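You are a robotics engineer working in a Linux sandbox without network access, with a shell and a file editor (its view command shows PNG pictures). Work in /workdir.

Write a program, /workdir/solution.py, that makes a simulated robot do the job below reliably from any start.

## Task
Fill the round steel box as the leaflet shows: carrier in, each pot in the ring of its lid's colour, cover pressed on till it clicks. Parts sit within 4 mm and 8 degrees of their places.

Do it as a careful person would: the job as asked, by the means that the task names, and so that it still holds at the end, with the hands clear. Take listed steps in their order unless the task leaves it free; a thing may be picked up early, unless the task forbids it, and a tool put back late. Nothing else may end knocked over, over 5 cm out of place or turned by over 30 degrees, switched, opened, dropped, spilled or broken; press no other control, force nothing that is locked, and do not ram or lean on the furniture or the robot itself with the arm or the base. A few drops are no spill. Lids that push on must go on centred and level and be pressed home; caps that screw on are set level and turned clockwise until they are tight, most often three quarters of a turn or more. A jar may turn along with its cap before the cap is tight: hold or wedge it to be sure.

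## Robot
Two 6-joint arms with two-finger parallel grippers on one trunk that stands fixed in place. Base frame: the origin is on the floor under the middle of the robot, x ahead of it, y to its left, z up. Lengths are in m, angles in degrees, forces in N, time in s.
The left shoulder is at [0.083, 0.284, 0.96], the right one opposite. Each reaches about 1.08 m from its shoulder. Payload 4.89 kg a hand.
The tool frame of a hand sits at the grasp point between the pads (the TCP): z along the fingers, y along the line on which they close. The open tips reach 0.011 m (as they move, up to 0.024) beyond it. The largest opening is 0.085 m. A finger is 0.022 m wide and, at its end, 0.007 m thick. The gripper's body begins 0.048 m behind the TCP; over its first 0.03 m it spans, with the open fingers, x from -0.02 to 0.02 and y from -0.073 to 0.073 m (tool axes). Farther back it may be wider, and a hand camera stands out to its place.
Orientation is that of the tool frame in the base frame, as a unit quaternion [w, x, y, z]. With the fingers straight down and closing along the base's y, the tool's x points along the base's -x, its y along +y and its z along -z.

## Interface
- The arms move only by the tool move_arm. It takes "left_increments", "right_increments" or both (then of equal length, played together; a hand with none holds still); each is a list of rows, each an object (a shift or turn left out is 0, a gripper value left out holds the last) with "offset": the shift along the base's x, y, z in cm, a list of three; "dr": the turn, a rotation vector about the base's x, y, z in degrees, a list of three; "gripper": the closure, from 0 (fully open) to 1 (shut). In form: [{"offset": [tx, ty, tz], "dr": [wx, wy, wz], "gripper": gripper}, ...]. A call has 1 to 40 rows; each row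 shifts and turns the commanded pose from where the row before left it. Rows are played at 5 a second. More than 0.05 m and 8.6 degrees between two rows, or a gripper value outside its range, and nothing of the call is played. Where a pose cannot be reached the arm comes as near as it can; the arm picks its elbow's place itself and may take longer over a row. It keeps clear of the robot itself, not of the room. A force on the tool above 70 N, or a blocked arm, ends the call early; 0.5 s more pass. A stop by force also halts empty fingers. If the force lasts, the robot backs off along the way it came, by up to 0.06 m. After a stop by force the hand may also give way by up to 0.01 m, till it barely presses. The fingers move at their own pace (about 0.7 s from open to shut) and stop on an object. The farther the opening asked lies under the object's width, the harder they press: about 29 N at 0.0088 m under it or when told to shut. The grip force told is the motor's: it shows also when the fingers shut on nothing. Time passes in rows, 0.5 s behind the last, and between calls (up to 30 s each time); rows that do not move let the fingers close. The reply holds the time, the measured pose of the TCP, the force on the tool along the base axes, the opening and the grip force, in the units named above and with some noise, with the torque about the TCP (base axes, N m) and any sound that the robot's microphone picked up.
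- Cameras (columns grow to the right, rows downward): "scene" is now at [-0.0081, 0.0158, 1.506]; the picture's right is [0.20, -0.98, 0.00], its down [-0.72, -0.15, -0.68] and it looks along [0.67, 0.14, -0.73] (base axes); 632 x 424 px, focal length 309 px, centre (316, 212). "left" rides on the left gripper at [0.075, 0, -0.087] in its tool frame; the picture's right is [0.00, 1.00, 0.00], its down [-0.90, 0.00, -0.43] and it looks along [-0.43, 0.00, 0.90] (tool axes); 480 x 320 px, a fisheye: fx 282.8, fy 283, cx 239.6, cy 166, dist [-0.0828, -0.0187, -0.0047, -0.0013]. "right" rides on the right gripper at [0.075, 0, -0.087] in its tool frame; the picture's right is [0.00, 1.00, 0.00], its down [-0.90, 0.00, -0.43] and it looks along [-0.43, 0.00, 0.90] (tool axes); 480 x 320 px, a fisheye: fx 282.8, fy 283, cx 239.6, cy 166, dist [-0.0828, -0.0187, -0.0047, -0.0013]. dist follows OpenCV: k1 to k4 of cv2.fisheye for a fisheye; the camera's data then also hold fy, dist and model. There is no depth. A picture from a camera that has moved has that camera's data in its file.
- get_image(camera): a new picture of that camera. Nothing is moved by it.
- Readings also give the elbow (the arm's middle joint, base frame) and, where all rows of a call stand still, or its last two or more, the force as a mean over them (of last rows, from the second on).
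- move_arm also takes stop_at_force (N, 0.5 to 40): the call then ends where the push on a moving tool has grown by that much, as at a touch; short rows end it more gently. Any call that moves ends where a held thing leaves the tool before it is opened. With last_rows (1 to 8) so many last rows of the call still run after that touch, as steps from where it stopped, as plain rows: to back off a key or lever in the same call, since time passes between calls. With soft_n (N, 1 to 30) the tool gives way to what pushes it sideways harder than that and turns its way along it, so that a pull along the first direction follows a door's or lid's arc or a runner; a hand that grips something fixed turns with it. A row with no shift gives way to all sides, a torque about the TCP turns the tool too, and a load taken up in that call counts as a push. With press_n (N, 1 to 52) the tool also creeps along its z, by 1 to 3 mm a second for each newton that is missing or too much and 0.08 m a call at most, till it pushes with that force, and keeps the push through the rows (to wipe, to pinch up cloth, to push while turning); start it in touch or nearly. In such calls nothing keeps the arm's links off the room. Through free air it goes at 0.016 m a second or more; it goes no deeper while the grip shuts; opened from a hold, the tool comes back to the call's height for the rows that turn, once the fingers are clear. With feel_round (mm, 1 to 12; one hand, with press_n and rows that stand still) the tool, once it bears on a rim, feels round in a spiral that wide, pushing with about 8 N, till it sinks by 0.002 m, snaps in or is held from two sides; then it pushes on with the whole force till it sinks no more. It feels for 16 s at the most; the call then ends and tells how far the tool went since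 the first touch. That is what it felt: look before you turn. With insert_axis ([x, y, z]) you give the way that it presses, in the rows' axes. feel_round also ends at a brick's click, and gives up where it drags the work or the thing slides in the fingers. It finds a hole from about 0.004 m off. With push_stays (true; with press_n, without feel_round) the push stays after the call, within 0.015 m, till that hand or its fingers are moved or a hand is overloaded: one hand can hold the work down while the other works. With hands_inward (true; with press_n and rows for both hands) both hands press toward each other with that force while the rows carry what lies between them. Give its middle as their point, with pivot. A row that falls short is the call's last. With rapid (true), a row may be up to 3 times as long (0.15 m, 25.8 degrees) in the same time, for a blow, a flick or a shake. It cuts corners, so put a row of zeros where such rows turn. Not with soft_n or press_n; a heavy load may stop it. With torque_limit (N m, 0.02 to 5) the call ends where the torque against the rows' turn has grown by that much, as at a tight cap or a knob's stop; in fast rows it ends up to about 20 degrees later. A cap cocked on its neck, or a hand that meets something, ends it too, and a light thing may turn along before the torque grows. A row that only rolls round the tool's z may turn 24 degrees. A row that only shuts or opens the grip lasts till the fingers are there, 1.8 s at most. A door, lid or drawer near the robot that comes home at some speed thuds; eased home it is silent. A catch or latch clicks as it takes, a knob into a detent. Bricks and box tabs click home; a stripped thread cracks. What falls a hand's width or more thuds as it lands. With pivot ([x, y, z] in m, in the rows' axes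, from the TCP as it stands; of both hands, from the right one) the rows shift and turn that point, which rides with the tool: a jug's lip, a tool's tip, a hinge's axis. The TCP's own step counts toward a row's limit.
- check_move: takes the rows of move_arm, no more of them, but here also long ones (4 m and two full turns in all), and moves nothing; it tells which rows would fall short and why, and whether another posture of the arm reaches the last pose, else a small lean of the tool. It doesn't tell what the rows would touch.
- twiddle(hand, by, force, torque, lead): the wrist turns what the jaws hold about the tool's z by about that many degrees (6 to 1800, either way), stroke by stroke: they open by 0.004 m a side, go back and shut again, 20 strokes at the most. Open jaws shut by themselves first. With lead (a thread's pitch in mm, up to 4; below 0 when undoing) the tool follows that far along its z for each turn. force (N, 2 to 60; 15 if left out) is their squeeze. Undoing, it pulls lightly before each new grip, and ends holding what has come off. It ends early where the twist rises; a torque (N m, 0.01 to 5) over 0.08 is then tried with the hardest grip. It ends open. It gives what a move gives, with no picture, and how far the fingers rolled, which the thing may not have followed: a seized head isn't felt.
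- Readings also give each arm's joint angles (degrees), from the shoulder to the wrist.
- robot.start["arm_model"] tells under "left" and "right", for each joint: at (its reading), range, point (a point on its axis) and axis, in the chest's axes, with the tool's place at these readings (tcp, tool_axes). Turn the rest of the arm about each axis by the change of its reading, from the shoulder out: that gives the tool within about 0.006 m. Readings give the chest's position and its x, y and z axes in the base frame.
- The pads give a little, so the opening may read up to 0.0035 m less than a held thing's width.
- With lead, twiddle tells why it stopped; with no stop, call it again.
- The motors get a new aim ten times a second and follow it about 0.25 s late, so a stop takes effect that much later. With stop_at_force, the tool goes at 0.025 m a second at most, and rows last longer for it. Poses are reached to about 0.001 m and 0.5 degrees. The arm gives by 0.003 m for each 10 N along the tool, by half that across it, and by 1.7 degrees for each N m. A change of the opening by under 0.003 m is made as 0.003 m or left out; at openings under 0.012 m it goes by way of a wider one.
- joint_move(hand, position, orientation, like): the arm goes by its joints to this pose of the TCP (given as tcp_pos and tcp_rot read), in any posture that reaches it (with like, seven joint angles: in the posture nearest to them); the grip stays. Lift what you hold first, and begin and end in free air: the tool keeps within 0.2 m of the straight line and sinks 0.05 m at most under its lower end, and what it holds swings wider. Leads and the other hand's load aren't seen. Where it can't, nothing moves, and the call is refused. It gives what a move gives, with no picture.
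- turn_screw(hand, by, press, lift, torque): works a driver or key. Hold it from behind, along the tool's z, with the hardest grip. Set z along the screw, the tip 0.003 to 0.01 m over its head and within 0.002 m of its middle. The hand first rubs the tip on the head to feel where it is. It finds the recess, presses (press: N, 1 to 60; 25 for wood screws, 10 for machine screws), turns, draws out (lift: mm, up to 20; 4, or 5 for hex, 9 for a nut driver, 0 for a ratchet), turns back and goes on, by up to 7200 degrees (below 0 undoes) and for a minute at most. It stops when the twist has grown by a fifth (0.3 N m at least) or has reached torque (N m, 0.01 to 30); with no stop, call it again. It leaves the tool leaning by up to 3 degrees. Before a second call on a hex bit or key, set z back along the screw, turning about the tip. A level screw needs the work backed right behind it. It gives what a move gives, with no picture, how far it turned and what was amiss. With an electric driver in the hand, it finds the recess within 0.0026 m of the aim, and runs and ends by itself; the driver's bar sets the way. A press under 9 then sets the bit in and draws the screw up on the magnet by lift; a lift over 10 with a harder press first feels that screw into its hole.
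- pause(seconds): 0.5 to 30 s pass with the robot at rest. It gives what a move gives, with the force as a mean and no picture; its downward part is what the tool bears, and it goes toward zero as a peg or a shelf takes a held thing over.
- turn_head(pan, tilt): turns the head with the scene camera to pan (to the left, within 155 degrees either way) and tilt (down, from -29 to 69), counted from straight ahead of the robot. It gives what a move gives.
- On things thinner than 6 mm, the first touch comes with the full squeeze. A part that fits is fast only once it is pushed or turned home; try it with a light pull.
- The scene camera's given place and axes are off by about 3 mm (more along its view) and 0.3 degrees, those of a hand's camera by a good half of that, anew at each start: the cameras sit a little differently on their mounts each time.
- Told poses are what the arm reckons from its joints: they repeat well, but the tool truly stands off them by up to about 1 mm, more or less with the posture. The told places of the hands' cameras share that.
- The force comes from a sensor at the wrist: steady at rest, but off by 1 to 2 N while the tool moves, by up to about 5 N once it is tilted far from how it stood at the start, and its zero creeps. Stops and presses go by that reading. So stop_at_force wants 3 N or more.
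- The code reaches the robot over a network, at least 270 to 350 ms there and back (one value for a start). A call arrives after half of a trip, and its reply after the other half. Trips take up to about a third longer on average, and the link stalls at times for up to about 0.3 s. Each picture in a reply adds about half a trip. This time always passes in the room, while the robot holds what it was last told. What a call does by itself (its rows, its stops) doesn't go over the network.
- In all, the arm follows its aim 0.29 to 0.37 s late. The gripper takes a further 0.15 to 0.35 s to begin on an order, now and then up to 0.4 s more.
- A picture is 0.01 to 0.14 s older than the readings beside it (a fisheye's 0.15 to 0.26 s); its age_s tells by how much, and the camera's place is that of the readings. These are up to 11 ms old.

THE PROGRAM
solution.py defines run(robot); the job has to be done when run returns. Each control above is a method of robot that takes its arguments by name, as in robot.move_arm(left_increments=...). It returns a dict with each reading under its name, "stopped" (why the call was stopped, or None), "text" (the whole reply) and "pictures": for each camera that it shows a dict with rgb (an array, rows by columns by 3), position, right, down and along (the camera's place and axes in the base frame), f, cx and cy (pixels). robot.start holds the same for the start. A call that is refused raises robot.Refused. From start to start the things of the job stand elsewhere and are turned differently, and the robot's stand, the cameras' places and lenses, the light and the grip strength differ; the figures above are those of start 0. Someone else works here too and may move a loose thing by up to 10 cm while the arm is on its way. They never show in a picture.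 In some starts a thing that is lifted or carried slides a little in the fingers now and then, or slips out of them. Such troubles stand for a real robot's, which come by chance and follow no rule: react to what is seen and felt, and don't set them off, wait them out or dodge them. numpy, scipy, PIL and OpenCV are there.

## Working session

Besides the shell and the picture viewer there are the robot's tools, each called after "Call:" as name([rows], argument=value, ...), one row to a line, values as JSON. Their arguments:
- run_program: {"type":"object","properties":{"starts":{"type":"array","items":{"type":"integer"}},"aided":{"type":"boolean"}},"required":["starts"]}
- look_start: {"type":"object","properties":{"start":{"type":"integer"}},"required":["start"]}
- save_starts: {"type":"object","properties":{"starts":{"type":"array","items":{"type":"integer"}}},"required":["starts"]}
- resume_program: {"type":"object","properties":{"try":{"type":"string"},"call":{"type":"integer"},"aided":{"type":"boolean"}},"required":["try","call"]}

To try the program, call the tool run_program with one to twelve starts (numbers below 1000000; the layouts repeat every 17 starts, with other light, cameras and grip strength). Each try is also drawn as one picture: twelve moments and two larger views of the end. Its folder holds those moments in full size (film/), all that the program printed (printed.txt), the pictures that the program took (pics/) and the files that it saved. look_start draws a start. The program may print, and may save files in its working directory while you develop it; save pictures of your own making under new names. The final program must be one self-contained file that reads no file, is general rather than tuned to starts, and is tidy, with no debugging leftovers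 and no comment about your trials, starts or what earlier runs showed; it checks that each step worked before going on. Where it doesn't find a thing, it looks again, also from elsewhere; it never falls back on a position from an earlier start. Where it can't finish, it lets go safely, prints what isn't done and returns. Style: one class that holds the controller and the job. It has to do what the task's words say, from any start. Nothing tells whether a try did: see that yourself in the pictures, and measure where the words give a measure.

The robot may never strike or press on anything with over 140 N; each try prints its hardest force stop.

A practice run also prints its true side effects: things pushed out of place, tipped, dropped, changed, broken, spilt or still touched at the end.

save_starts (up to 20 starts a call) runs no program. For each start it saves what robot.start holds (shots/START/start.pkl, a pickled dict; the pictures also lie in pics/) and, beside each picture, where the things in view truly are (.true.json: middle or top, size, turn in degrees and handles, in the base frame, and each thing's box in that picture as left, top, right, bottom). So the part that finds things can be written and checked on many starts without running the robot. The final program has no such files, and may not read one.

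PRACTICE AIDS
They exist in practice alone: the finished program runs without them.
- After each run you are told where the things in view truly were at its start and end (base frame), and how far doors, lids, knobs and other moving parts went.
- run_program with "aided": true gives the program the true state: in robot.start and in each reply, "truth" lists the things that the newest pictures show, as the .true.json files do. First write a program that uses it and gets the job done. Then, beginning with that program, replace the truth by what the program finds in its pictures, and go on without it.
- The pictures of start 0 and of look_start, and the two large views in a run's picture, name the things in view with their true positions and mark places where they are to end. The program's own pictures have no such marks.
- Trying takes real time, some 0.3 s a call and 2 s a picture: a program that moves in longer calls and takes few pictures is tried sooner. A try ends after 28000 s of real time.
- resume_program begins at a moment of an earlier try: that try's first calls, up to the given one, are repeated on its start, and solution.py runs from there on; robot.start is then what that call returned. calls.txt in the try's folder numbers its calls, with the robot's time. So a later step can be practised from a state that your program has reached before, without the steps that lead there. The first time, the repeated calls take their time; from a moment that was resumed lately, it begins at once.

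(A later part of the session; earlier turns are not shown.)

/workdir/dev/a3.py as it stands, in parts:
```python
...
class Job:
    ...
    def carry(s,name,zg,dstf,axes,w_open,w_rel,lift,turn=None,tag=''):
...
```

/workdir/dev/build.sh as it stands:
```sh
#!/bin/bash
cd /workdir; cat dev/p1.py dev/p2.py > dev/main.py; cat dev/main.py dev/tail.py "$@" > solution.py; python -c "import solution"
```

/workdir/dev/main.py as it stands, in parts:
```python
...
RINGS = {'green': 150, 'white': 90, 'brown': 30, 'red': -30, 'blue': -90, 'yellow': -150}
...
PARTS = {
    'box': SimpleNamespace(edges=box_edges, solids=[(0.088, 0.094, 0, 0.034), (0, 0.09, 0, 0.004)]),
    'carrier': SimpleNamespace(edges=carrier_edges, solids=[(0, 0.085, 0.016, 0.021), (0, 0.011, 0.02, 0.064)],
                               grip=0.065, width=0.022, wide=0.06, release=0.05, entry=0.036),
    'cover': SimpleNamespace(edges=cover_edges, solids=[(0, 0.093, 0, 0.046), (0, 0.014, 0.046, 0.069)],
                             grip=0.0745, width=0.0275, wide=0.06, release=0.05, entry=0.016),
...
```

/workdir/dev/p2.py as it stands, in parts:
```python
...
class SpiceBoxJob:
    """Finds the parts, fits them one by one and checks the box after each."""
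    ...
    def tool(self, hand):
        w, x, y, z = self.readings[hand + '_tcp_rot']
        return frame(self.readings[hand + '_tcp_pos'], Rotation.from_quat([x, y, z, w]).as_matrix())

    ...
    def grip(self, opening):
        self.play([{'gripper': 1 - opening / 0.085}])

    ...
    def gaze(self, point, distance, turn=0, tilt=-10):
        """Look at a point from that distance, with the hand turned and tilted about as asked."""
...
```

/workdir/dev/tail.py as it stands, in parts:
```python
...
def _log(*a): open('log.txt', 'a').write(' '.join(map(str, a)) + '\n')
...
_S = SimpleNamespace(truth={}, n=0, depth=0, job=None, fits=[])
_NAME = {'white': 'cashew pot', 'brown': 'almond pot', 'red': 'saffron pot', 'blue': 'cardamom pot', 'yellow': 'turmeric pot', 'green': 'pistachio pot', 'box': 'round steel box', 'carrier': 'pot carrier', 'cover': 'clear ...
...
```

View /workdir/runs/010_start8/film.png

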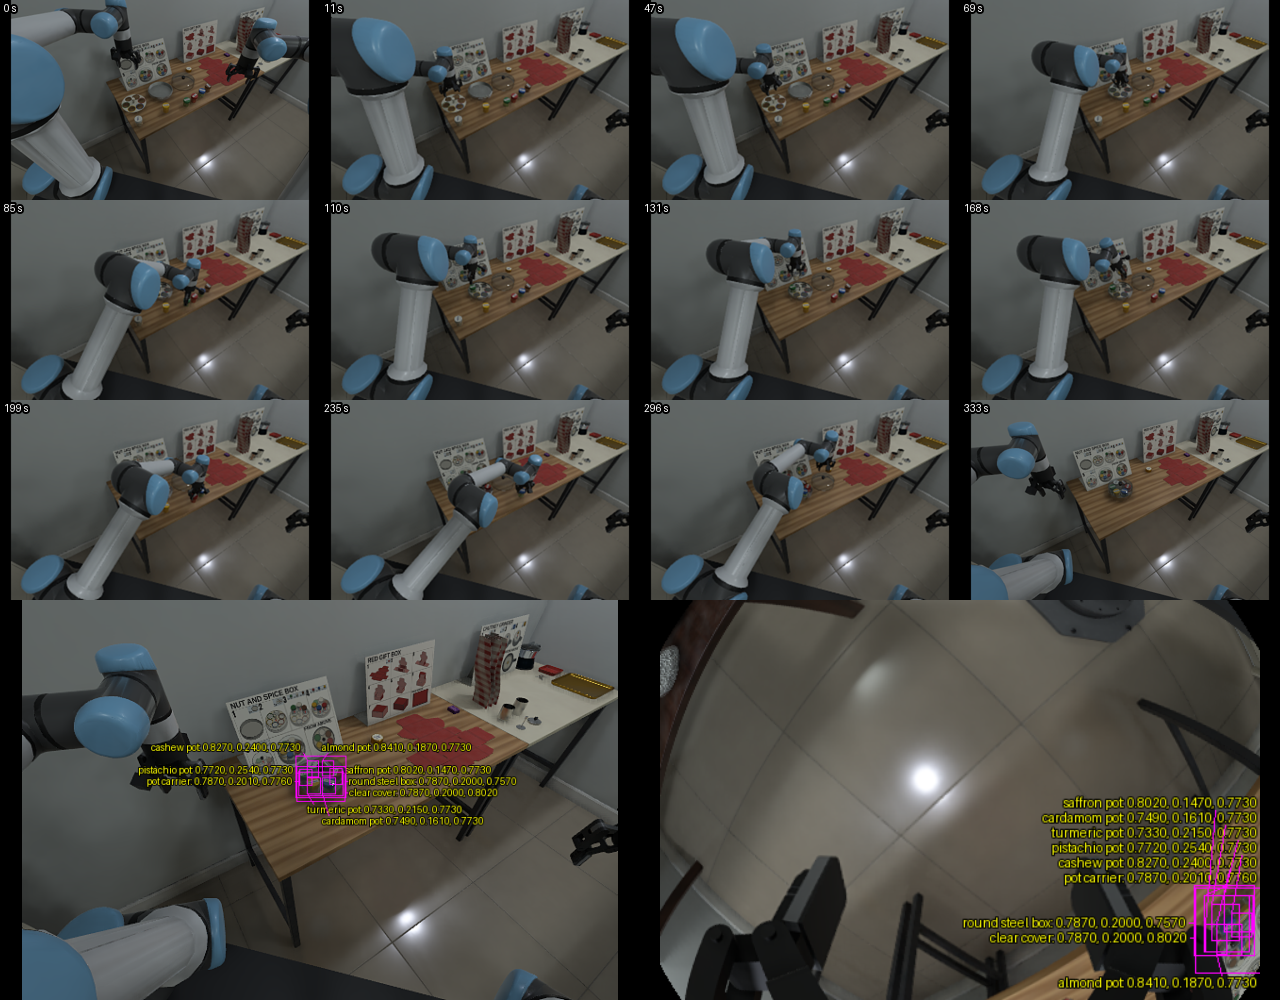

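```bash
cd /workdir; for r in runs/010_*; do echo $r; grep -E "TRUTH|!|False|PRINT|CAL|plan " $r/log.txt | cut -c1-150 | uniq; done; awk '/> fit_part cover/{f=1} f{print}' runs/010_start8/log.txt | cut -c1-170
```

```text
runs/010_start1
 CAL [-1.7074 -0.3365 -2.7286] 0.74 [(0.99, 1146)] err [-0.6 -0.6  0. ] lean 0.0/0 45.5 (np.float64(0.3356051701797972), np.float64(0.7476051701797973
     plan carrier left [66  0  0] [45  0  0]  0.2s
     plan green left [50  0  0] [85  0  0]  0.2s
     plan white left [45  0  0] [20  0  0]  0.2s
     plan brown left [45  0  0] [-40   0   0]  0.2s
     plan red left [50  0  0] [80  0  0]  0.2s
     plan blue left [45  0  0] [20  0  0]  0.2s
     plan yellow left [50  0  0] [60  0  0]  0.2s
     plan cover left [45  0  0] [45  0  0]  0.2s
     confirm cover False [(0.15, 253)] err [4.8 8.7 0.5] lean 0.0/0 0.0s
     plan cover left [45  0  0] [45  0  0]  0.2s
PRINT The box is filled and its cover is on.
runs/010_start8
 CAL [ 2.7656  1.834  -0.0691] 0.7402 [(0.98, 1138)] err [0.1 0.9 0.2] lean 0.0/0 45.5 (np.float64(0.4235129543179674), np.float64(0.8375129543179676)
     plan carrier left [65  0  0] [45  0  0]  0.2s
     plan green left [85  0  0] [91  0  0]  0.2s
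     plan white left [45  0  0] [26  0  0]  0.2s
     plan brown left [125 -25   0] [131 -25   0]  0.2s
     plan red left [50  0  0] [81  0  0]  0.2s
     plan blue left [20 10  0] [26 10  0]  0.2s
     plan yellow left [50  0  0] [61  0  0]  0.2s
     plan cover left [15 15  0] [45 15  0]  0.2s
     plan cover left [ 5 15  0] [45 15  0]  0.2s
PRINT The box is filled and its cover is on.
 > fit_part cover
   > approach cover
     plan cover left [15 15  0] [45 15  0]  0.2s
     295.8 l 8  [0.9257, 0.0501, 0.885] F [-0.5, -0.7, 2.0] w 0.0604   
     look 52
     note_pots []   0.1s
     confirm cover True [(0.79, 226)] err [0.1 0.9 0.7] lean 0.0/0 0.0s
     plan cover left [ 5 15  0] [45 15  0]  0.2s
   > take cover
     298.2 l 3  [0.9321, 0.0469, 0.8494] F [0.0, -1.1, 1.7] w 0.0604   
     301.2 l 10 5 [0.9323, 0.0471, 0.8146] F [-0.5, -1.0, 1.7] w 0.0604   
     look 53
     confirm cover True [(0.59, 206)] err [0.5 0.9 0.7] lean 0.0/0 0.0s
     303.4 l 1  [0.9322, 0.047, 0.8148] F [-1.1, -1.1, 1.7] w 0.0276   
     look 54
   306.2 l 6  [0.9322, 0.047, 0.9021] F [-0.2, -0.7, -0.2] w 0.0276   
   309.1 l 10  [0.7856, 0.1982, 0.9028] F [0.6, -1.4, -0.3] w 0.0276   
   > insert cover
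     look 55
     check_hold cover None [(0.66, 197)] err [0.1 0.5 1. ] lean 0.3/0 0.0s
     confirm box True [(0.94, 88)] err [0.7 0.6 0.2] lean 0.0/0 0.0s
     312.7 l 10 5 [0.7859, 0.1986, 0.8584] F [0.4, -1.0, 0.1] w 0.0276   
     look 56
     check_hold cover None [(0.58, 198)] err [0.2 0.5 1.1] lean 0.5/0 0.0s
     confirm box True [(0.69, 70)] err [0.6 1.  0.2] lean 0.0/0 0.0s
     314.5 l 2  [0.7851, 0.1984, 0.8581] F [-0.1, -1.0, -0.3] w 0.0276   
     317.1 l 8 4 [0.7855, 0.1984, 0.8459] F [-0.2, -2.4, -0.1] w 0.0276   
     319.0 l 11 4 [0.7855, 0.1983, 0.8442] F [0.2, -1.3, 2.0] w 0.0276 stopped in row 6 (left hand): the force on the tool changed by as much as w  
   > press_home
     322.7 l 26 20 [0.7851, 0.198, 0.8426] F [1.2, -1.7, 1.4] w 0.0276 stopped in row 14 (left hand): the force on the tool changed by as much as  snap 
   > let_go
     324.2 l 1  [0.785, 0.1981, 0.8419] F [0.7, -1.3, 1.3] w 0.0507   
     325.7 l 3  [0.785, 0.198, 0.8766] F [0.6, -1.8, 1.5] w 0.0507   
 > cover_is_on
   327.9 l 6  [0.7993, 0.2132, 0.9066] F [-0.1, -0.6, 0.8] w 0.0851   
   look 57
   confirm cover True [(0.61, 274)] err [0.5 0.8 1. ] lean 0.2/0 0.0s
 332.5 l 15  [0.3789, 0.4204, 1.0484] F [0.9, -0.8, 0.4] w 0.0851   
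PRINT The box is filled and its cover is on.
```

Call:
run_program(starts=[0,7,10,15,2,3,4,5], aided=true)

```text
start 0: the program ran to its end; ended at 378 s after 190 calls; force stops 0; side effects: none; picture: runs/011_start0/film.png
truly, at the start (base frame, m): round steel box middle [0.787, 0.2, 0.757], turned -45.0 degrees; pot carrier middle [0.602, 0.333, 0.772], turned -30.0 degrees; almond pot middle [0.625, 0.072, 0.769], turned 166.0 degrees; cashew pot middle [0.67, -0.006, 0.769], turned -170.0 degrees; pistachio pot middle [0.828, -0.081, 0.769], turned 144.0 degrees; turmeric pot middle [0.489, 0.199, 0.769], turned -80.0 degrees; cardamom pot middle [0.881, -0.146, 0.769], turned 161.0 degrees; saffron pot middle [0.733, 0.032, 0.769], turned -135.0 degrees; clear cover middle [0.933, 0.047, 0.774], turned -49.0 degrees; leaflet middle [0.951, 0.364, 0.873], turned -46.0 degrees
truly, at the end (base frame, m): round steel box middle [0.787, 0.2, 0.757], turned -45.0 degrees; pot carrier middle [0.787, 0.199, 0.776], turned -45.0 degrees; almond pot middle [0.841, 0.184, 0.773], turned 81.0 degrees; cashew pot middle [0.828, 0.239, 0.773], turned 165.0 degrees; pistachio pot middle [0.773, 0.253, 0.773], turned 114.0 degrees; turmeric pot middle [0.733, 0.213, 0.773], turned -69.0 degrees; cardamom pot middle [0.748, 0.16, 0.773], turned 142.0 degrees; saffron pot middle [0.802, 0.145, 0.773], turned -105.0 degrees; clear cover middle [0.787, 0.2, 0.802], turned -14.0 degrees
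truly, parts that move: red gift box left inner wall turns from 90 (shut) to 0 (open) degrees: 0 at the start, 0 to 0 on the way, 0 at the end; red gift box left wall top turns from 90 (shut) to 0 (open) degrees: 0 at the start, 0 to 0 on the way, 0 at the end; red gift box left outer wall turns from 90 (shut) to 0 (open) degrees: -0 at the start, -0 to -0 on the way, -0 at the end; red gift box left front ear turns from 90 (shut) to 0 (open) degrees: -0 at the start, -0 to -0 on the way, -0 at the end; red gift box left back ear turns from 90 (shut) to 0 (open) degrees: 0 at the start, 0 to 0 on the way, 0 at the end; red gift box left lid wing turns from 90 (shut) to 0 (open) degrees: 0 at the start, 0 to 0 on the way, 0 at the end; red gift box front wall turns from 90 (shut) to 0 (open) degrees: 0 at the start, 0 to 0 on the way, 0 at the end
The box is filled and its cover is on.

start 7: the program ran to its end; ended at 409 s after 205 calls; force stops 0; side effects: none; picture: runs/011_start7/film.png
truly, at the start (base frame, m): round steel box middle [0.858, 0.129, 0.757], turned -45.0 degrees; pot carrier middle [0.7, 0.255, 0.772], turned -140.0 degrees; almond pot middle [0.816, -0.117, 0.769], turned 18.0 degrees; cashew pot middle [0.542, 0.204, 0.769], turned 28.0 degrees; pistachio pot middle [0.564, 0.116, 0.769], turned 121.0 degrees; turmeric pot middle [0.736, 0.019, 0.769], turned -1.0 degrees; cardamom pot middle [0.635, 0.053, 0.769], turned -8.0 degrees; saffron pot middle [0.887, -0.184, 0.769], turned 34.0 degrees; clear cover middle [1.003, -0.028, 0.774], turned -38.0 degrees; leaflet middle [0.978, 0.329, 0.873], turned -42.0 degrees
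truly, at the end (base frame, m): round steel box middle [0.858, 0.129, 0.757], turned -45.0 degrees; pot carrier middle [0.858, 0.13, 0.776], turned -44.0 degrees; almond pot middle [0.912, 0.116, 0.773], turned -30.0 degrees; cashew pot middle [0.897, 0.17, 0.773], turned 9.0 degrees; pistachio pot middle [0.843, 0.184, 0.773], turned 162.0 degrees; turmeric pot middle [0.804, 0.144, 0.773], turned 11.0 degrees; cardamom pot middle [0.819, 0.09, 0.773], turned -27.0 degrees; saffron pot middle [0.873, 0.077, 0.773], turned 49.0 degrees; clear cover middle [0.858, 0.129, 0.802], turned -105.0 degrees
truly, parts that move: red gift box left inner wall turns from 90 (shut) to 0 (open) degrees: 0 at the start, 0 to 0 on the way, 0 at the end; red gift box left wall top turns from 90 (shut) to 0 (open) degrees: 0 at the start, 0 to 0 on the way, 0 at the end; red gift box left front ear turns from 90 (shut) to 0 (open) degrees: -0 at the start, -0 to -0 on the way, -0 at the end; red gift box left outer wall turns from 90 (shut) to 0 (open) degrees: -0 at the start, -0 to -0 on the way, -0 at the end; red gift box left back ear turns from 90 (shut) to 0 (open) degrees: 0 at the start, 0 to 0 on the way, 0 at the end; red gift box front wall turns from 90 (shut) to 0 (open) degrees: 0 at the start, 0 to 0 on the way, 0 at the end; red gift box left lid wing turns from 90 (shut) to 0 (open) degrees: 0 at the start, 0 to 0 on the way, 0 at the end
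Trouble: carrier slipped out of the fingers.
The box is filled and its cover is on.

start 10: the program ran to its end; ended at 379 s after 203 calls; force stops 0; side effects: none; picture: runs/011_start10/film.png
truly, at the start (base frame, m): round steel box middle [0.873, 0.134, 0.757], turned -48.0 degrees; pot carrier middle [0.707, 0.276, 0.772], turned -32.0 degrees; almond pot middle [0.629, -0.008, 0.769], turned -164.0 degrees; cashew pot middle [0.598, 0.163, 0.769], turned -13.0 degrees; pistachio pot middle [0.791, -0.022, 0.769], turned -78.0 degrees; turmeric pot middle [0.578, 0.079, 0.769], turned -44.0 degrees; cardamom pot middle [0.806, -0.163, 0.769], turned -54.0 degrees; saffron pot middle [0.662, 0.1, 0.769], turned -32.0 degrees; clear cover middle [0.978, -0.085, 0.774], turned -49.0 degrees
truly, at the end (base frame, m): round steel box middle [0.873, 0.134, 0.757], turned -48.0 degrees; pot carrier middle [0.873, 0.134, 0.776], turned -45.0 degrees; almond pot middle [0.926, 0.119, 0.773], turned 112.0 degrees; cashew pot middle [0.912, 0.174, 0.773], turned -28.0 degrees; pistachio pot middle [0.858, 0.188, 0.773], turned -42.0 degrees; turmeric pot middle [0.819, 0.149, 0.773], turned -34.0 degrees; cardamom pot middle [0.834, 0.095, 0.773], turned -33.0 degrees; saffron pot middle [0.888, 0.08, 0.773], turned -2.0 degrees; clear cover middle [0.873, 0.134, 0.802], turned -115.0 degrees
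truly, parts that move: red gift box left inner wall turns from 90 (shut) to 0 (open) degrees: 0 at the start, 0 to 0 on the way, 0 at the end; red gift box left wall top turns from 90 (shut) to 0 (open) degrees: 0 at the start, 0 to 0 on the way, 0 at the end; red gift box left front ear turns from 90 (shut) to 0 (open) degrees: -0 at the start, -0 to -0 on the way, -0 at the end; red gift box left outer wall turns from 90 (shut) to 0 (open) degrees: -0 at the start, -0 to -0 on the way, -0 at the end; red gift box left back ear turns from 90 (shut) to 0 (open) degrees: 0 at the start, 0 to 0 on the way, 0 at the end; red gift box left lid wing turns from 90 (shut) to 0 (open) degrees: 0 at the start, 0 to 0 on the way, 0 at the end
Trouble: white is not between the fingers.
Trouble: cover slipped out of the fingers.
The box is filled and its cover is on.

start 15: the program ran to its end; ended at 397 s after 195 calls; force stops 0; side effects: none; picture: runs/011_start15/film.png
truly, at the start (base frame, m): round steel box middle [0.858, 0.2, 0.757], turned -45.0 degrees; pot carrier middle [0.711, 0.347, 0.772], turned -25.0 degrees; almond pot middle [0.758, 0.076, 0.769], turned 168.0 degrees; cashew pot middle [0.551, 0.253, 0.769], turned 150.0 degrees; pistachio pot middle [0.812, 0.011, 0.769], turned -61.0 degrees; turmeric pot middle [0.86, -0.051, 0.769], turned 49.0 degrees; cardamom pot middle [0.894, -0.138, 0.769], turned 137.0 degrees; saffron pot middle [0.617, 0.203, 0.769], turned 66.0 degrees; clear cover middle [1.004, 0.054, 0.774], turned -42.0 degrees
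truly, at the end (base frame, m): round steel box middle [0.858, 0.201, 0.757], turned -45.0 degrees; pot carrier middle [0.858, 0.201, 0.776], turned -45.0 degrees; almond pot middle [0.912, 0.185, 0.773], turned 84.0 degrees; cashew pot middle [0.898, 0.24, 0.773], turned 125.0 degrees; pistachio pot middle [0.844, 0.255, 0.773], turned -36.0 degrees; turmeric pot middle [0.804, 0.216, 0.773], turned 68.0 degrees; cardamom pot middle [0.819, 0.162, 0.773], turned 117.0 degrees; saffron pot middle [0.872, 0.147, 0.773], turned 101.0 degrees; clear cover middle [0.858, 0.201, 0.802], turned -128.0 degrees
truly, parts that move: red gift box left inner wall turns from 90 (shut) to 0 (open) degrees: 0 at the start, 0 to 0 on the way, 0 at the end; red gift box left wall top turns from 90 (shut) to 0 (open) degrees: 0 at the start, 0 to 0 on the way, 0 at the end; red gift box left front ear turns from 90 (shut) to 0 (open) degrees: -0 at the start, -0 to -0 on the way, -0 at the end; red gift box left outer wall turns from 90 (shut) to 0 (open) degrees: -0 at the start, -0 to -0 on the way, -0 at the end; red gift box left back ear turns from 90 (shut) to 0 (open) degrees: 0 at the start, 0 to 0 on the way, 0 at the end; red gift box front wall turns from 90 (shut) to 0 (open) degrees: 0 at the start, 0 to 0 on the way, 0 at the end; red gift box left lid wing turns from 90 (shut) to 0 (open) degrees: 0 at the start, 0 to 0 on the way, 0 at the end
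The box is filled and its cover is on.

start 2: the program ran to its end; ended at 373 s after 197 calls; force stops 0; side effects: none; picture: runs/011_start2/film.png
truly, at the start (base frame, m): round steel box middle [0.681, 0.165, 0.757], turned -45.0 degrees; pot carrier middle [0.534, 0.312, 0.772], turned -25.0 degrees; almond pot middle [0.625, 0.016, 0.769], turned 150.0 degrees; cashew pot middle [0.383, 0.171, 0.769], turned 83.0 degrees; pistachio pot middle [0.748, -0.116, 0.769], turned -63.0 degrees; turmeric pot middle [0.439, 0.106, 0.769], turned -65.0 degrees; cardamom pot middle [0.786, -0.185, 0.769], turned 20.0 degrees; saffron pot middle [0.553, 0.074, 0.769], turned -158.0 degrees; clear cover middle [0.834, 0.012, 0.774], turned -45.0 degrees; leaflet middle [0.854, 0.314, 0.873], turned -46.0 degrees
truly, at the end (base frame, m): round steel box middle [0.681, 0.165, 0.757], turned -45.0 degrees; pot carrier middle [0.681, 0.164, 0.776], turned -45.0 degrees; almond pot middle [0.735, 0.149, 0.773], turned 65.0 degrees; cashew pot middle [0.721, 0.204, 0.773], turned 59.0 degrees; pistachio pot middle [0.667, 0.218, 0.773], turned -27.0 degrees; turmeric pot middle [0.628, 0.178, 0.773], turned -55.0 degrees; cardamom pot middle [0.642, 0.124, 0.773], turned -2.0 degrees; saffron pot middle [0.696, 0.11, 0.773], turned -127.0 degrees; clear cover middle [0.681, 0.165, 0.802], turned -45.0 degrees
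truly, parts that move: red gift box left inner wall turns from 90 (shut) to 0 (open) degrees: 0 at the start, 0 to 0 on the way, 0 at the end; red gift box left wall top turns from 90 (shut) to 0 (open) degrees: 0 at the start, 0 to 0 on the way, 0 at the end; red gift box left outer wall turns from 90 (shut) to 0 (open) degrees: -0 at the start, -0 to -0 on the way, -0 at the end; red gift box left front ear turns from 90 (shut) to 0 (open) degrees: -0 at the start, -0 to -0 on the way, -0 at the end; red gift box left back ear turns from 90 (shut) to 0 (open) degrees: 0 at the start, 0 to 0 on the way, 0 at the end; red gift box left lid wing turns from 90 (shut) to 0 (open) degrees: 0 at the start, 0 to 0 on the way, 0 at the end; red gift box front wall turns from 90 (shut) to 0 (open) degrees: 0 at the start, 0 to 0 on the way, 0 at the end
Trouble: blue is not between the fingers.
The box is filled and its cover is on.

start 3: the program ran to its end; ended at 343 s after 174 calls; force stops 0; side effects: none; picture: runs/011_start3/film.png
truly, at the start (base frame, m): round steel box middle [0.836, 0.215, 0.757], turned -50.0 degrees; pot carrier middle [0.678, 0.381, 0.772], turned -24.0 degrees; almond pot middle [0.745, -0.007, 0.769], turned -57.0 degrees; cashew pot middle [0.503, 0.26, 0.769], turned 96.0 degrees; pistachio pot middle [0.839, -0.057, 0.769], turned 47.0 degrees; turmeric pot middle [0.603, 0.202, 0.769], turned 91.0 degrees; cardamom pot middle [0.882, -0.111, 0.769], turned -51.0 degrees; saffron pot middle [0.677, 0.139, 0.769], turned -102.0 degrees; clear cover middle [0.978, 0.009, 0.774], turned -45.0 degrees; leaflet middle [0.991, 0.405, 0.873], turned -45.0 degrees
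truly, at the end (base frame, m): round steel box middle [0.836, 0.215, 0.757], turned -50.0 degrees; pot carrier middle [0.836, 0.215, 0.776], turned -44.0 degrees; almond pot middle [0.89, 0.2, 0.773], turned -141.0 degrees; cashew pot middle [0.875, 0.255, 0.773], turned 71.0 degrees; pistachio pot middle [0.821, 0.269, 0.773], turned 23.0 degrees; turmeric pot middle [0.782, 0.229, 0.773], turned 101.0 degrees; cardamom pot middle [0.797, 0.175, 0.773], turned -15.0 degrees; saffron pot middle [0.851, 0.161, 0.773], turned -72.0 degrees; clear cover middle [0.836, 0.215, 0.802], turned -125.0 degrees
truly, parts that move: red gift box left inner wall turns from 90 (shut) to 0 (open) degrees: 0 at the start, 0 to 0 on the way, 0 at the end; red gift box left wall top turns from 90 (shut) to 0 (open) degrees: 0 at the start, 0 to 0 on the way, 0 at the end; red gift box left front ear turns from 90 (shut) to 0 (open) degrees: -0 at the start, -0 to -0 on the way, -0 at the end; red gift box left outer wall turns from 90 (shut) to 0 (open) degrees: -0 at the start, -0 to -0 on the way, -0 at the end; red gift box left back ear turns from 90 (shut) to 0 (open) degrees: 0 at the start, 0 to 0 on the way, 0 at the end; red gift box front wall turns from 90 (shut) to 0 (open) degrees: 0 at the start, 0 to 0 on the way, 0 at the end; red gift box left lid wing turns from 90 (shut) to 0 (open) degrees: 0 at the start, 0 to 0 on the way, 0 at the end
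The box is filled and its cover is on.

start 4: the program ran to its end; ended at 321 s after 173 calls; force stops 0; side effects: none; picture: runs/011_start4/film.png
truly, at the start (base frame, m): round steel box middle [0.645, 0.12, 0.757], turned -46.0 degrees; pot carrier middle [0.496, 0.285, 0.772], turned -19.0 degrees; almond pot middle [0.538, -0.053, 0.769], turned -41.0 degrees; cashew pot middle [0.314, 0.174, 0.769], turned -73.0 degrees; pistachio pot middle [0.617, -0.091, 0.769], turned -98.0 degrees; turmeric pot middle [0.428, 0.105, 0.769], turned 179.0 degrees; cardamom pot middle [0.685, -0.164, 0.769], turned 102.0 degrees; saffron pot middle [0.466, 0.001, 0.769], turned 9.0 degrees; clear cover middle [0.795, -0.033, 0.774], turned -41.0 degrees; leaflet middle [0.814, 0.298, 0.873], turned -45.0 degrees; red gift box left inner wall middle [0.871, -0.244, 0.741], turned to 0.0 degrees (shut 90.0, open 0.0); red gift box left wall top middle [0.897, -0.27, 0.741], turned to 0.0 degrees (shut 90.0, open 0.0); red gift box left front ear middle [0.869, -0.368, 0.741], turned to -0.0 degrees (shut 90.0, open 0.0); red gift box left outer wall middle [0.923, -0.297, 0.741], turned to -0.0 degrees (shut 90.0, open 0.0)
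truly, at the end (base frame, m): round steel box middle [0.645, 0.12, 0.757], turned -46.0 degrees; pot carrier middle [0.645, 0.119, 0.776], turned -45.0 degrees; almond pot middle [0.699, 0.104, 0.773], turned -126.0 degrees; cashew pot middle [0.685, 0.159, 0.773], turned -98.0 degrees; pistachio pot middle [0.631, 0.173, 0.773], turned -63.0 degrees; turmeric pot middle [0.59, 0.133, 0.773], turned -171.0 degrees; cardamom pot middle [0.606, 0.079, 0.773], turned 83.0 degrees; saffron pot middle [0.66, 0.065, 0.773], turned 39.0 degrees; clear cover middle [0.645, 0.12, 0.802], turned -40.0 degrees
truly, parts that move: red gift box left inner wall turns from 90 (shut) to 0 (open) degrees: 0 at the start, 0 to 0 on the way, 0 at the end; red gift box left wall top turns from 90 (shut) to 0 (open) degrees: 0 at the start, 0 to 0 on the way, 0 at the end; red gift box left front ear turns from 90 (shut) to 0 (open) degrees: -0 at the start, -0 to -0 on the way, -0 at the end; red gift box left outer wall turns from 90 (shut) to 0 (open) degrees: -0 at the start, -0 to -0 on the way, -0 at the end; red gift box left back ear turns from 90 (shut) to 0 (open) degrees: 0 at the start, 0 to 0 on the way, 0 at the end; red gift box left lid wing turns from 90 (shut) to 0 (open) degrees: 0 at the start, 0 to 0 on the way, 0 at the end
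The box is filled and its cover is on.

start 5: the program ran to its end; ended at 402 s after 200 calls; force stops 0; side effects: none; picture: runs/011_start5/film.png
truly, at the start (base frame, m): round steel box middle [0.799, 0.2, 0.757], turned -45.0 degrees; pot carrier middle [0.612, 0.341, 0.772], turned -22.0 degrees; almond pot middle [0.849, -0.067, 0.769], turned 47.0 degrees; cashew pot middle [0.465, 0.248, 0.769], turned 72.0 degrees; pistachio pot middle [0.733, 0.036, 0.769], turned -89.0 degrees; turmeric pot middle [0.649, 0.124, 0.769], turned 40.0 degrees; cardamom pot middle [0.875, -0.155, 0.769], turned -30.0 degrees; saffron pot middle [0.752, -0.067, 0.769], turned -126.0 degrees; clear cover middle [0.94, 0.047, 0.774], turned -45.0 degrees
truly, at the end (base frame, m): round steel box middle [0.799, 0.199, 0.757], turned -45.0 degrees; pot carrier middle [0.8, 0.2, 0.776], turned -45.0 degrees; almond pot middle [0.855, 0.185, 0.773], turned -8.0 degrees; cashew pot middle [0.839, 0.24, 0.773], turned 46.0 degrees; pistachio pot middle [0.786, 0.254, 0.773], turned -50.0 degrees; turmeric pot middle [0.746, 0.214, 0.773], turned 54.0 degrees; cardamom pot middle [0.76, 0.16, 0.773], turned -50.0 degrees; saffron pot middle [0.815, 0.147, 0.773], turned -95.0 degrees; clear cover middle [0.799, 0.199, 0.802], turned 0.0 degrees
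truly, parts that move: red gift box left inner wall turns from 90 (shut) to 0 (open) degrees: 0 at the start, 0 to 0 on the way, 0 at the end; red gift box left wall top turns from 90 (shut) to 0 (open) degrees: 0 at the start, 0 to 0 on the way, 0 at the end; red gift box left outer wall turns from 90 (shut) to 0 (open) degrees: -0 at the start, -0 to -0 on the way, -0 at the end; red gift box left front ear turns from 90 (shut) to 0 (open) degrees: -0 at the start, -0 to -0 on the way, -0 at the end; red gift box left back ear turns from 90 (shut) to 0 (open) degrees: 0 at the start, 0 to 0 on the way, 0 at the end; red gift box left lid wing turns from 90 (shut) to 0 (open) degrees: 0 at the start, 0 to 0 on the way, 0 at the end; red gift box front wall turns from 90 (shut) to 0 (open) degrees: 0 at the start, 0 to 0 on the way, 0 at the end
Trouble: red is not between the fingers.
The box is filled and its cover is on.
```

```bash
cd /workdir; cat > dev/ev.sh <<'EOF'
#!/bin/bash
for r in /workdir/runs/$1*; do echo "== $(basename $r)"; grep -E "TRUTH|  ! |False|Trouble|Stopped|Not done|CAL|ASIDE|SHORT|> find|left the tool|Traceback" $r/log.txt | sed -e 's/np.float64//g' -e 's/^ *//' -e 's/(([0-9.]*), ([0-9.]*))//' | cut -c1-${2:-140} | uniq | grep -v "^> find box" ; done
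EOF
chmod +x dev/ev.sh; dev/ev.sh 011
```

```text
== 011_start0
CAL [1.8201 1.1555 2.4328] 0.7406 [(0.98, 1139)] err [-0.2  0.1  0.6] lean 0.0/0 45.5 
CAL [ 1.0504 -0.9693 -0.959 ] 0.7406 [(0.95, 400)] err [-1.   1.1  0.6] lean 0.0/0 45.5 
confirm cover False [(0.19, 227)] err [-9.6 -3.7  1.1] lean 0.0/0 0.0s
== 011_start10
CAL [2.7125 0.854  1.0058] 0.7402 [(0.97, 1137)] err [-0.6  0.1  0.2] lean 0.0/0 45.5 
TRUTH cashew pot [0.598, 0.163, 0.769] -> [0.689, 0.186, 0.769] -9.0 0
TRUTH cashew pot [0.689, 0.186, 0.769] -> [0.694, 0.187, 0.769] -8.0 0
confirm white False [(0.25, 83)] err [-95.8 -23.9   0.2] lean 0.0/0 0.0s
! take white RuntimeError('white is not between the fingers') [(0.25, 83)]
PRINT Trouble: white is not between the fingers.
confirm cover False [(0.12, 137)] err [ 4.3 -5.4  0.7] lean 0.0/0 0.0s
321.5 l 6  [0.9725, -0.0797, 0.9029] F [1.0, -1.6, -2.6] w 0.0 stopped in row 6 (left hand): the held thing left the tool; the commanded p  
> find cover
PRINT Trouble: cover slipped out of the fingers.
== 011_start15
CAL [-0.5365 -0.0358  0.284 ] 0.7404 [(0.97, 1140)] err [-1.   0.9  0.4] lean 0.0/0 45.0 
CAL [ 0.6967 -0.8506  3.763 ] 0.7404 [(0.92, 405)] err [-0.1  0.6  0.4] lean 0.0/0 45.0 
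TRUTH turmeric pot [0.86, -0.051, 0.769] -> [0.923, -0.068, 0.769] 52.0 0
confirm cover False [(0.14, 229)] err [-7.8  2.8  0.9] lean 0.0/0 0.0s
== 011_start2
CAL [0.6443 1.2134 2.6386] 0.7402 [(0.99, 1139)] err [-0.6 -0.4  0.2] lean 0.0/0 45.5 
CAL [ 1.6314 -0.1333 -2.8732] 0.7402 [(0.92, 459)] err [ 0.3 -0.3  0.2] lean 0.0/0 45.5 
TRUTH cardamom pot [0.786, -0.185, 0.769] -> [0.867, -0.126, 0.769] 20.0 0
confirm blue False [(0.18, 82)] err [-81.1 -59.9   0.2] lean 0.0/0 0.0s
! take blue RuntimeError('blue is not between the fingers') [(0.18, 82)]
PRINT Trouble: blue is not between the fingers.
confirm cover False [(0.48, 249)] err [-6.2 -4.3  0.7] lean 0.0/0 0.0s
== 011_start3
CAL [0.308  1.6069 1.7699] 0.7411 [(0.99, 1143)] err [ 0.6 -0.1  1.1] lean 0.0/0 45.5 
== 011_start4
CAL [-0.5604 -0.3089  2.7289] 0.7402 [(0.97, 1142)] err [-0.1  0.1  0.2] lean 0.0/0 45.5 
== 011_start5
CAL [ 0.0055  0.0859 -1.2061] 0.741 [(0.98, 1143)] err [-0.6 -0.5  1. ] lean 0.0/0 45.0 
TRUTH saffron pot [0.752, -0.067, 0.769] -> [0.735, -0.002, 0.769] -130.0 0
confirm red False [(0.14, 82)] err [ 16.3 -64.8   1. ] lean 0.0/0 0.0s
! take red RuntimeError('red is not between the fingers') [(0.14, 82)]
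PRINT Trouble: red is not between the fingers.
confirm red False [(0.12, 80)] err [ 16.3 -64.8   1. ] lean 0.0/0 0.0s
spot red False [(0.25, 84), (0.21, 77), (0.21, 86)] err [ 16.3 -64.8   1. ] lean 0.0/0 0.2s
> find red
CAL [ 1.052  -0.8927 -4.0581] 0.741 [(0.94, 384)] err [ 0.5 -0.   1. ] lean 0.0/0 45.0 
== 011_start7
CAL [ 1.131   0.6452 -0.8666] 0.741 [(0.99, 1143)] err [0.3 0.1 1. ] lean 0.0/0 45.5 
59.7 l 14  [0.7431, 0.2203, 0.8598] F [0.3, 0.0, -0.1] w 0.0 stopped in row 4 (left hand): the held thing left the tool; the commanded p  
> find carrier
PRINT Trouble: carrier slipped out of the fingers.
CAL [ 1.6106  1.802  -3.4329] 0.741 [(0.89, 467)] err [-0.2  0.5  1. ] lean 0.0/0 45.5 
```

```bash
cd /workdir; cat > dev/hook_drop.py <<'EOF'

def HOOK(job):
    """Practice only: let the held part fall at a chosen point of the carry."""
    import hashlib
    seed = int(hashlib.md5(job.robot.start['pictures']['scene']['rgb'].tobytes()).hexdigest()[:8], 16)
    rng = np.random.default_rng(seed + DROP_SEED)
    todo = {str(n): rng.uniform(*DROP_RANGE) for n in rng.choice(DROP_NAMES, DROP_COUNT, replace=False)}
    _log('DROPS', todo)
    play, state = job.play, {'k': 0, 'held': None}
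    def faulty(rows, **options):
        if job.held and job.held.name in todo and not options and len(rows) > 1:
            if state['held'] is not job.held: state.update(held=job.held, k=0)
            at = todo[job.held.name] - state['k']; state['k'] += 1
            if at < 1:
                name = job.held.name; del todo[name]
                k = int(max(at, 0) * (len(rows) - 1))
                rows = [dict(r) for r in rows[:k + 2]]
                rows[max(k - 1, 0)]['gripper'] = 1 - (PARTS[name].width + 0.016) / 0.085
                _log('FAKE DROP', name, state['k'], k)
                play(rows + [{}]); play([{'gripper': 1}])
                job.aim[job.hand] = job.tool(job.hand)
                return True
        return play(rows, **options)
    job.play = faulty
EOF
cat > dev/hook_views.py <<'EOF'

_find = SpiceBoxJob.find
def _survey(j, name, after=None):
    if not after: return _find(j, name)
    after(); j.grip(0.085)
    j.gaze(j.parts[name][:3, 3], 0.32, 0)
    t = np.array(_S.truth[_NAME[name]]['centre']); _log('LANDED', name, _S.truth[_NAME[name]], 'from', j.parts[name][:3, 3], 'box', j.parts['box'][:3, 3])
    for turn, tilt in ((0, -10), (90, -10), (-90, -10), (180, -30)):
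        try: j.gaze(t, 0.24, turn, tilt)
        except RuntimeError: pass
    if _S.truth[_NAME[name]]['tilt'] > 1 or t[2] > 0.776: raise RuntimeError('survey done') if False else SystemExit
    _find(j, name)
SpiceBoxJob.find = _survey
_run = run
def run(robot):
    try: _run(robot)
    except SystemExit: pass
EOF
cat > /tmp/cfg.py <<'EOF'
DROP_SEED, DROP_RANGE, DROP_NAMES, DROP_COUNT = 0, (0.7, 2.0), list(RINGS), 5
EOF
dev/build.sh /tmp/cfg.py dev/hook_drop.py dev/hook_views.py
```

```text
(no output)
```

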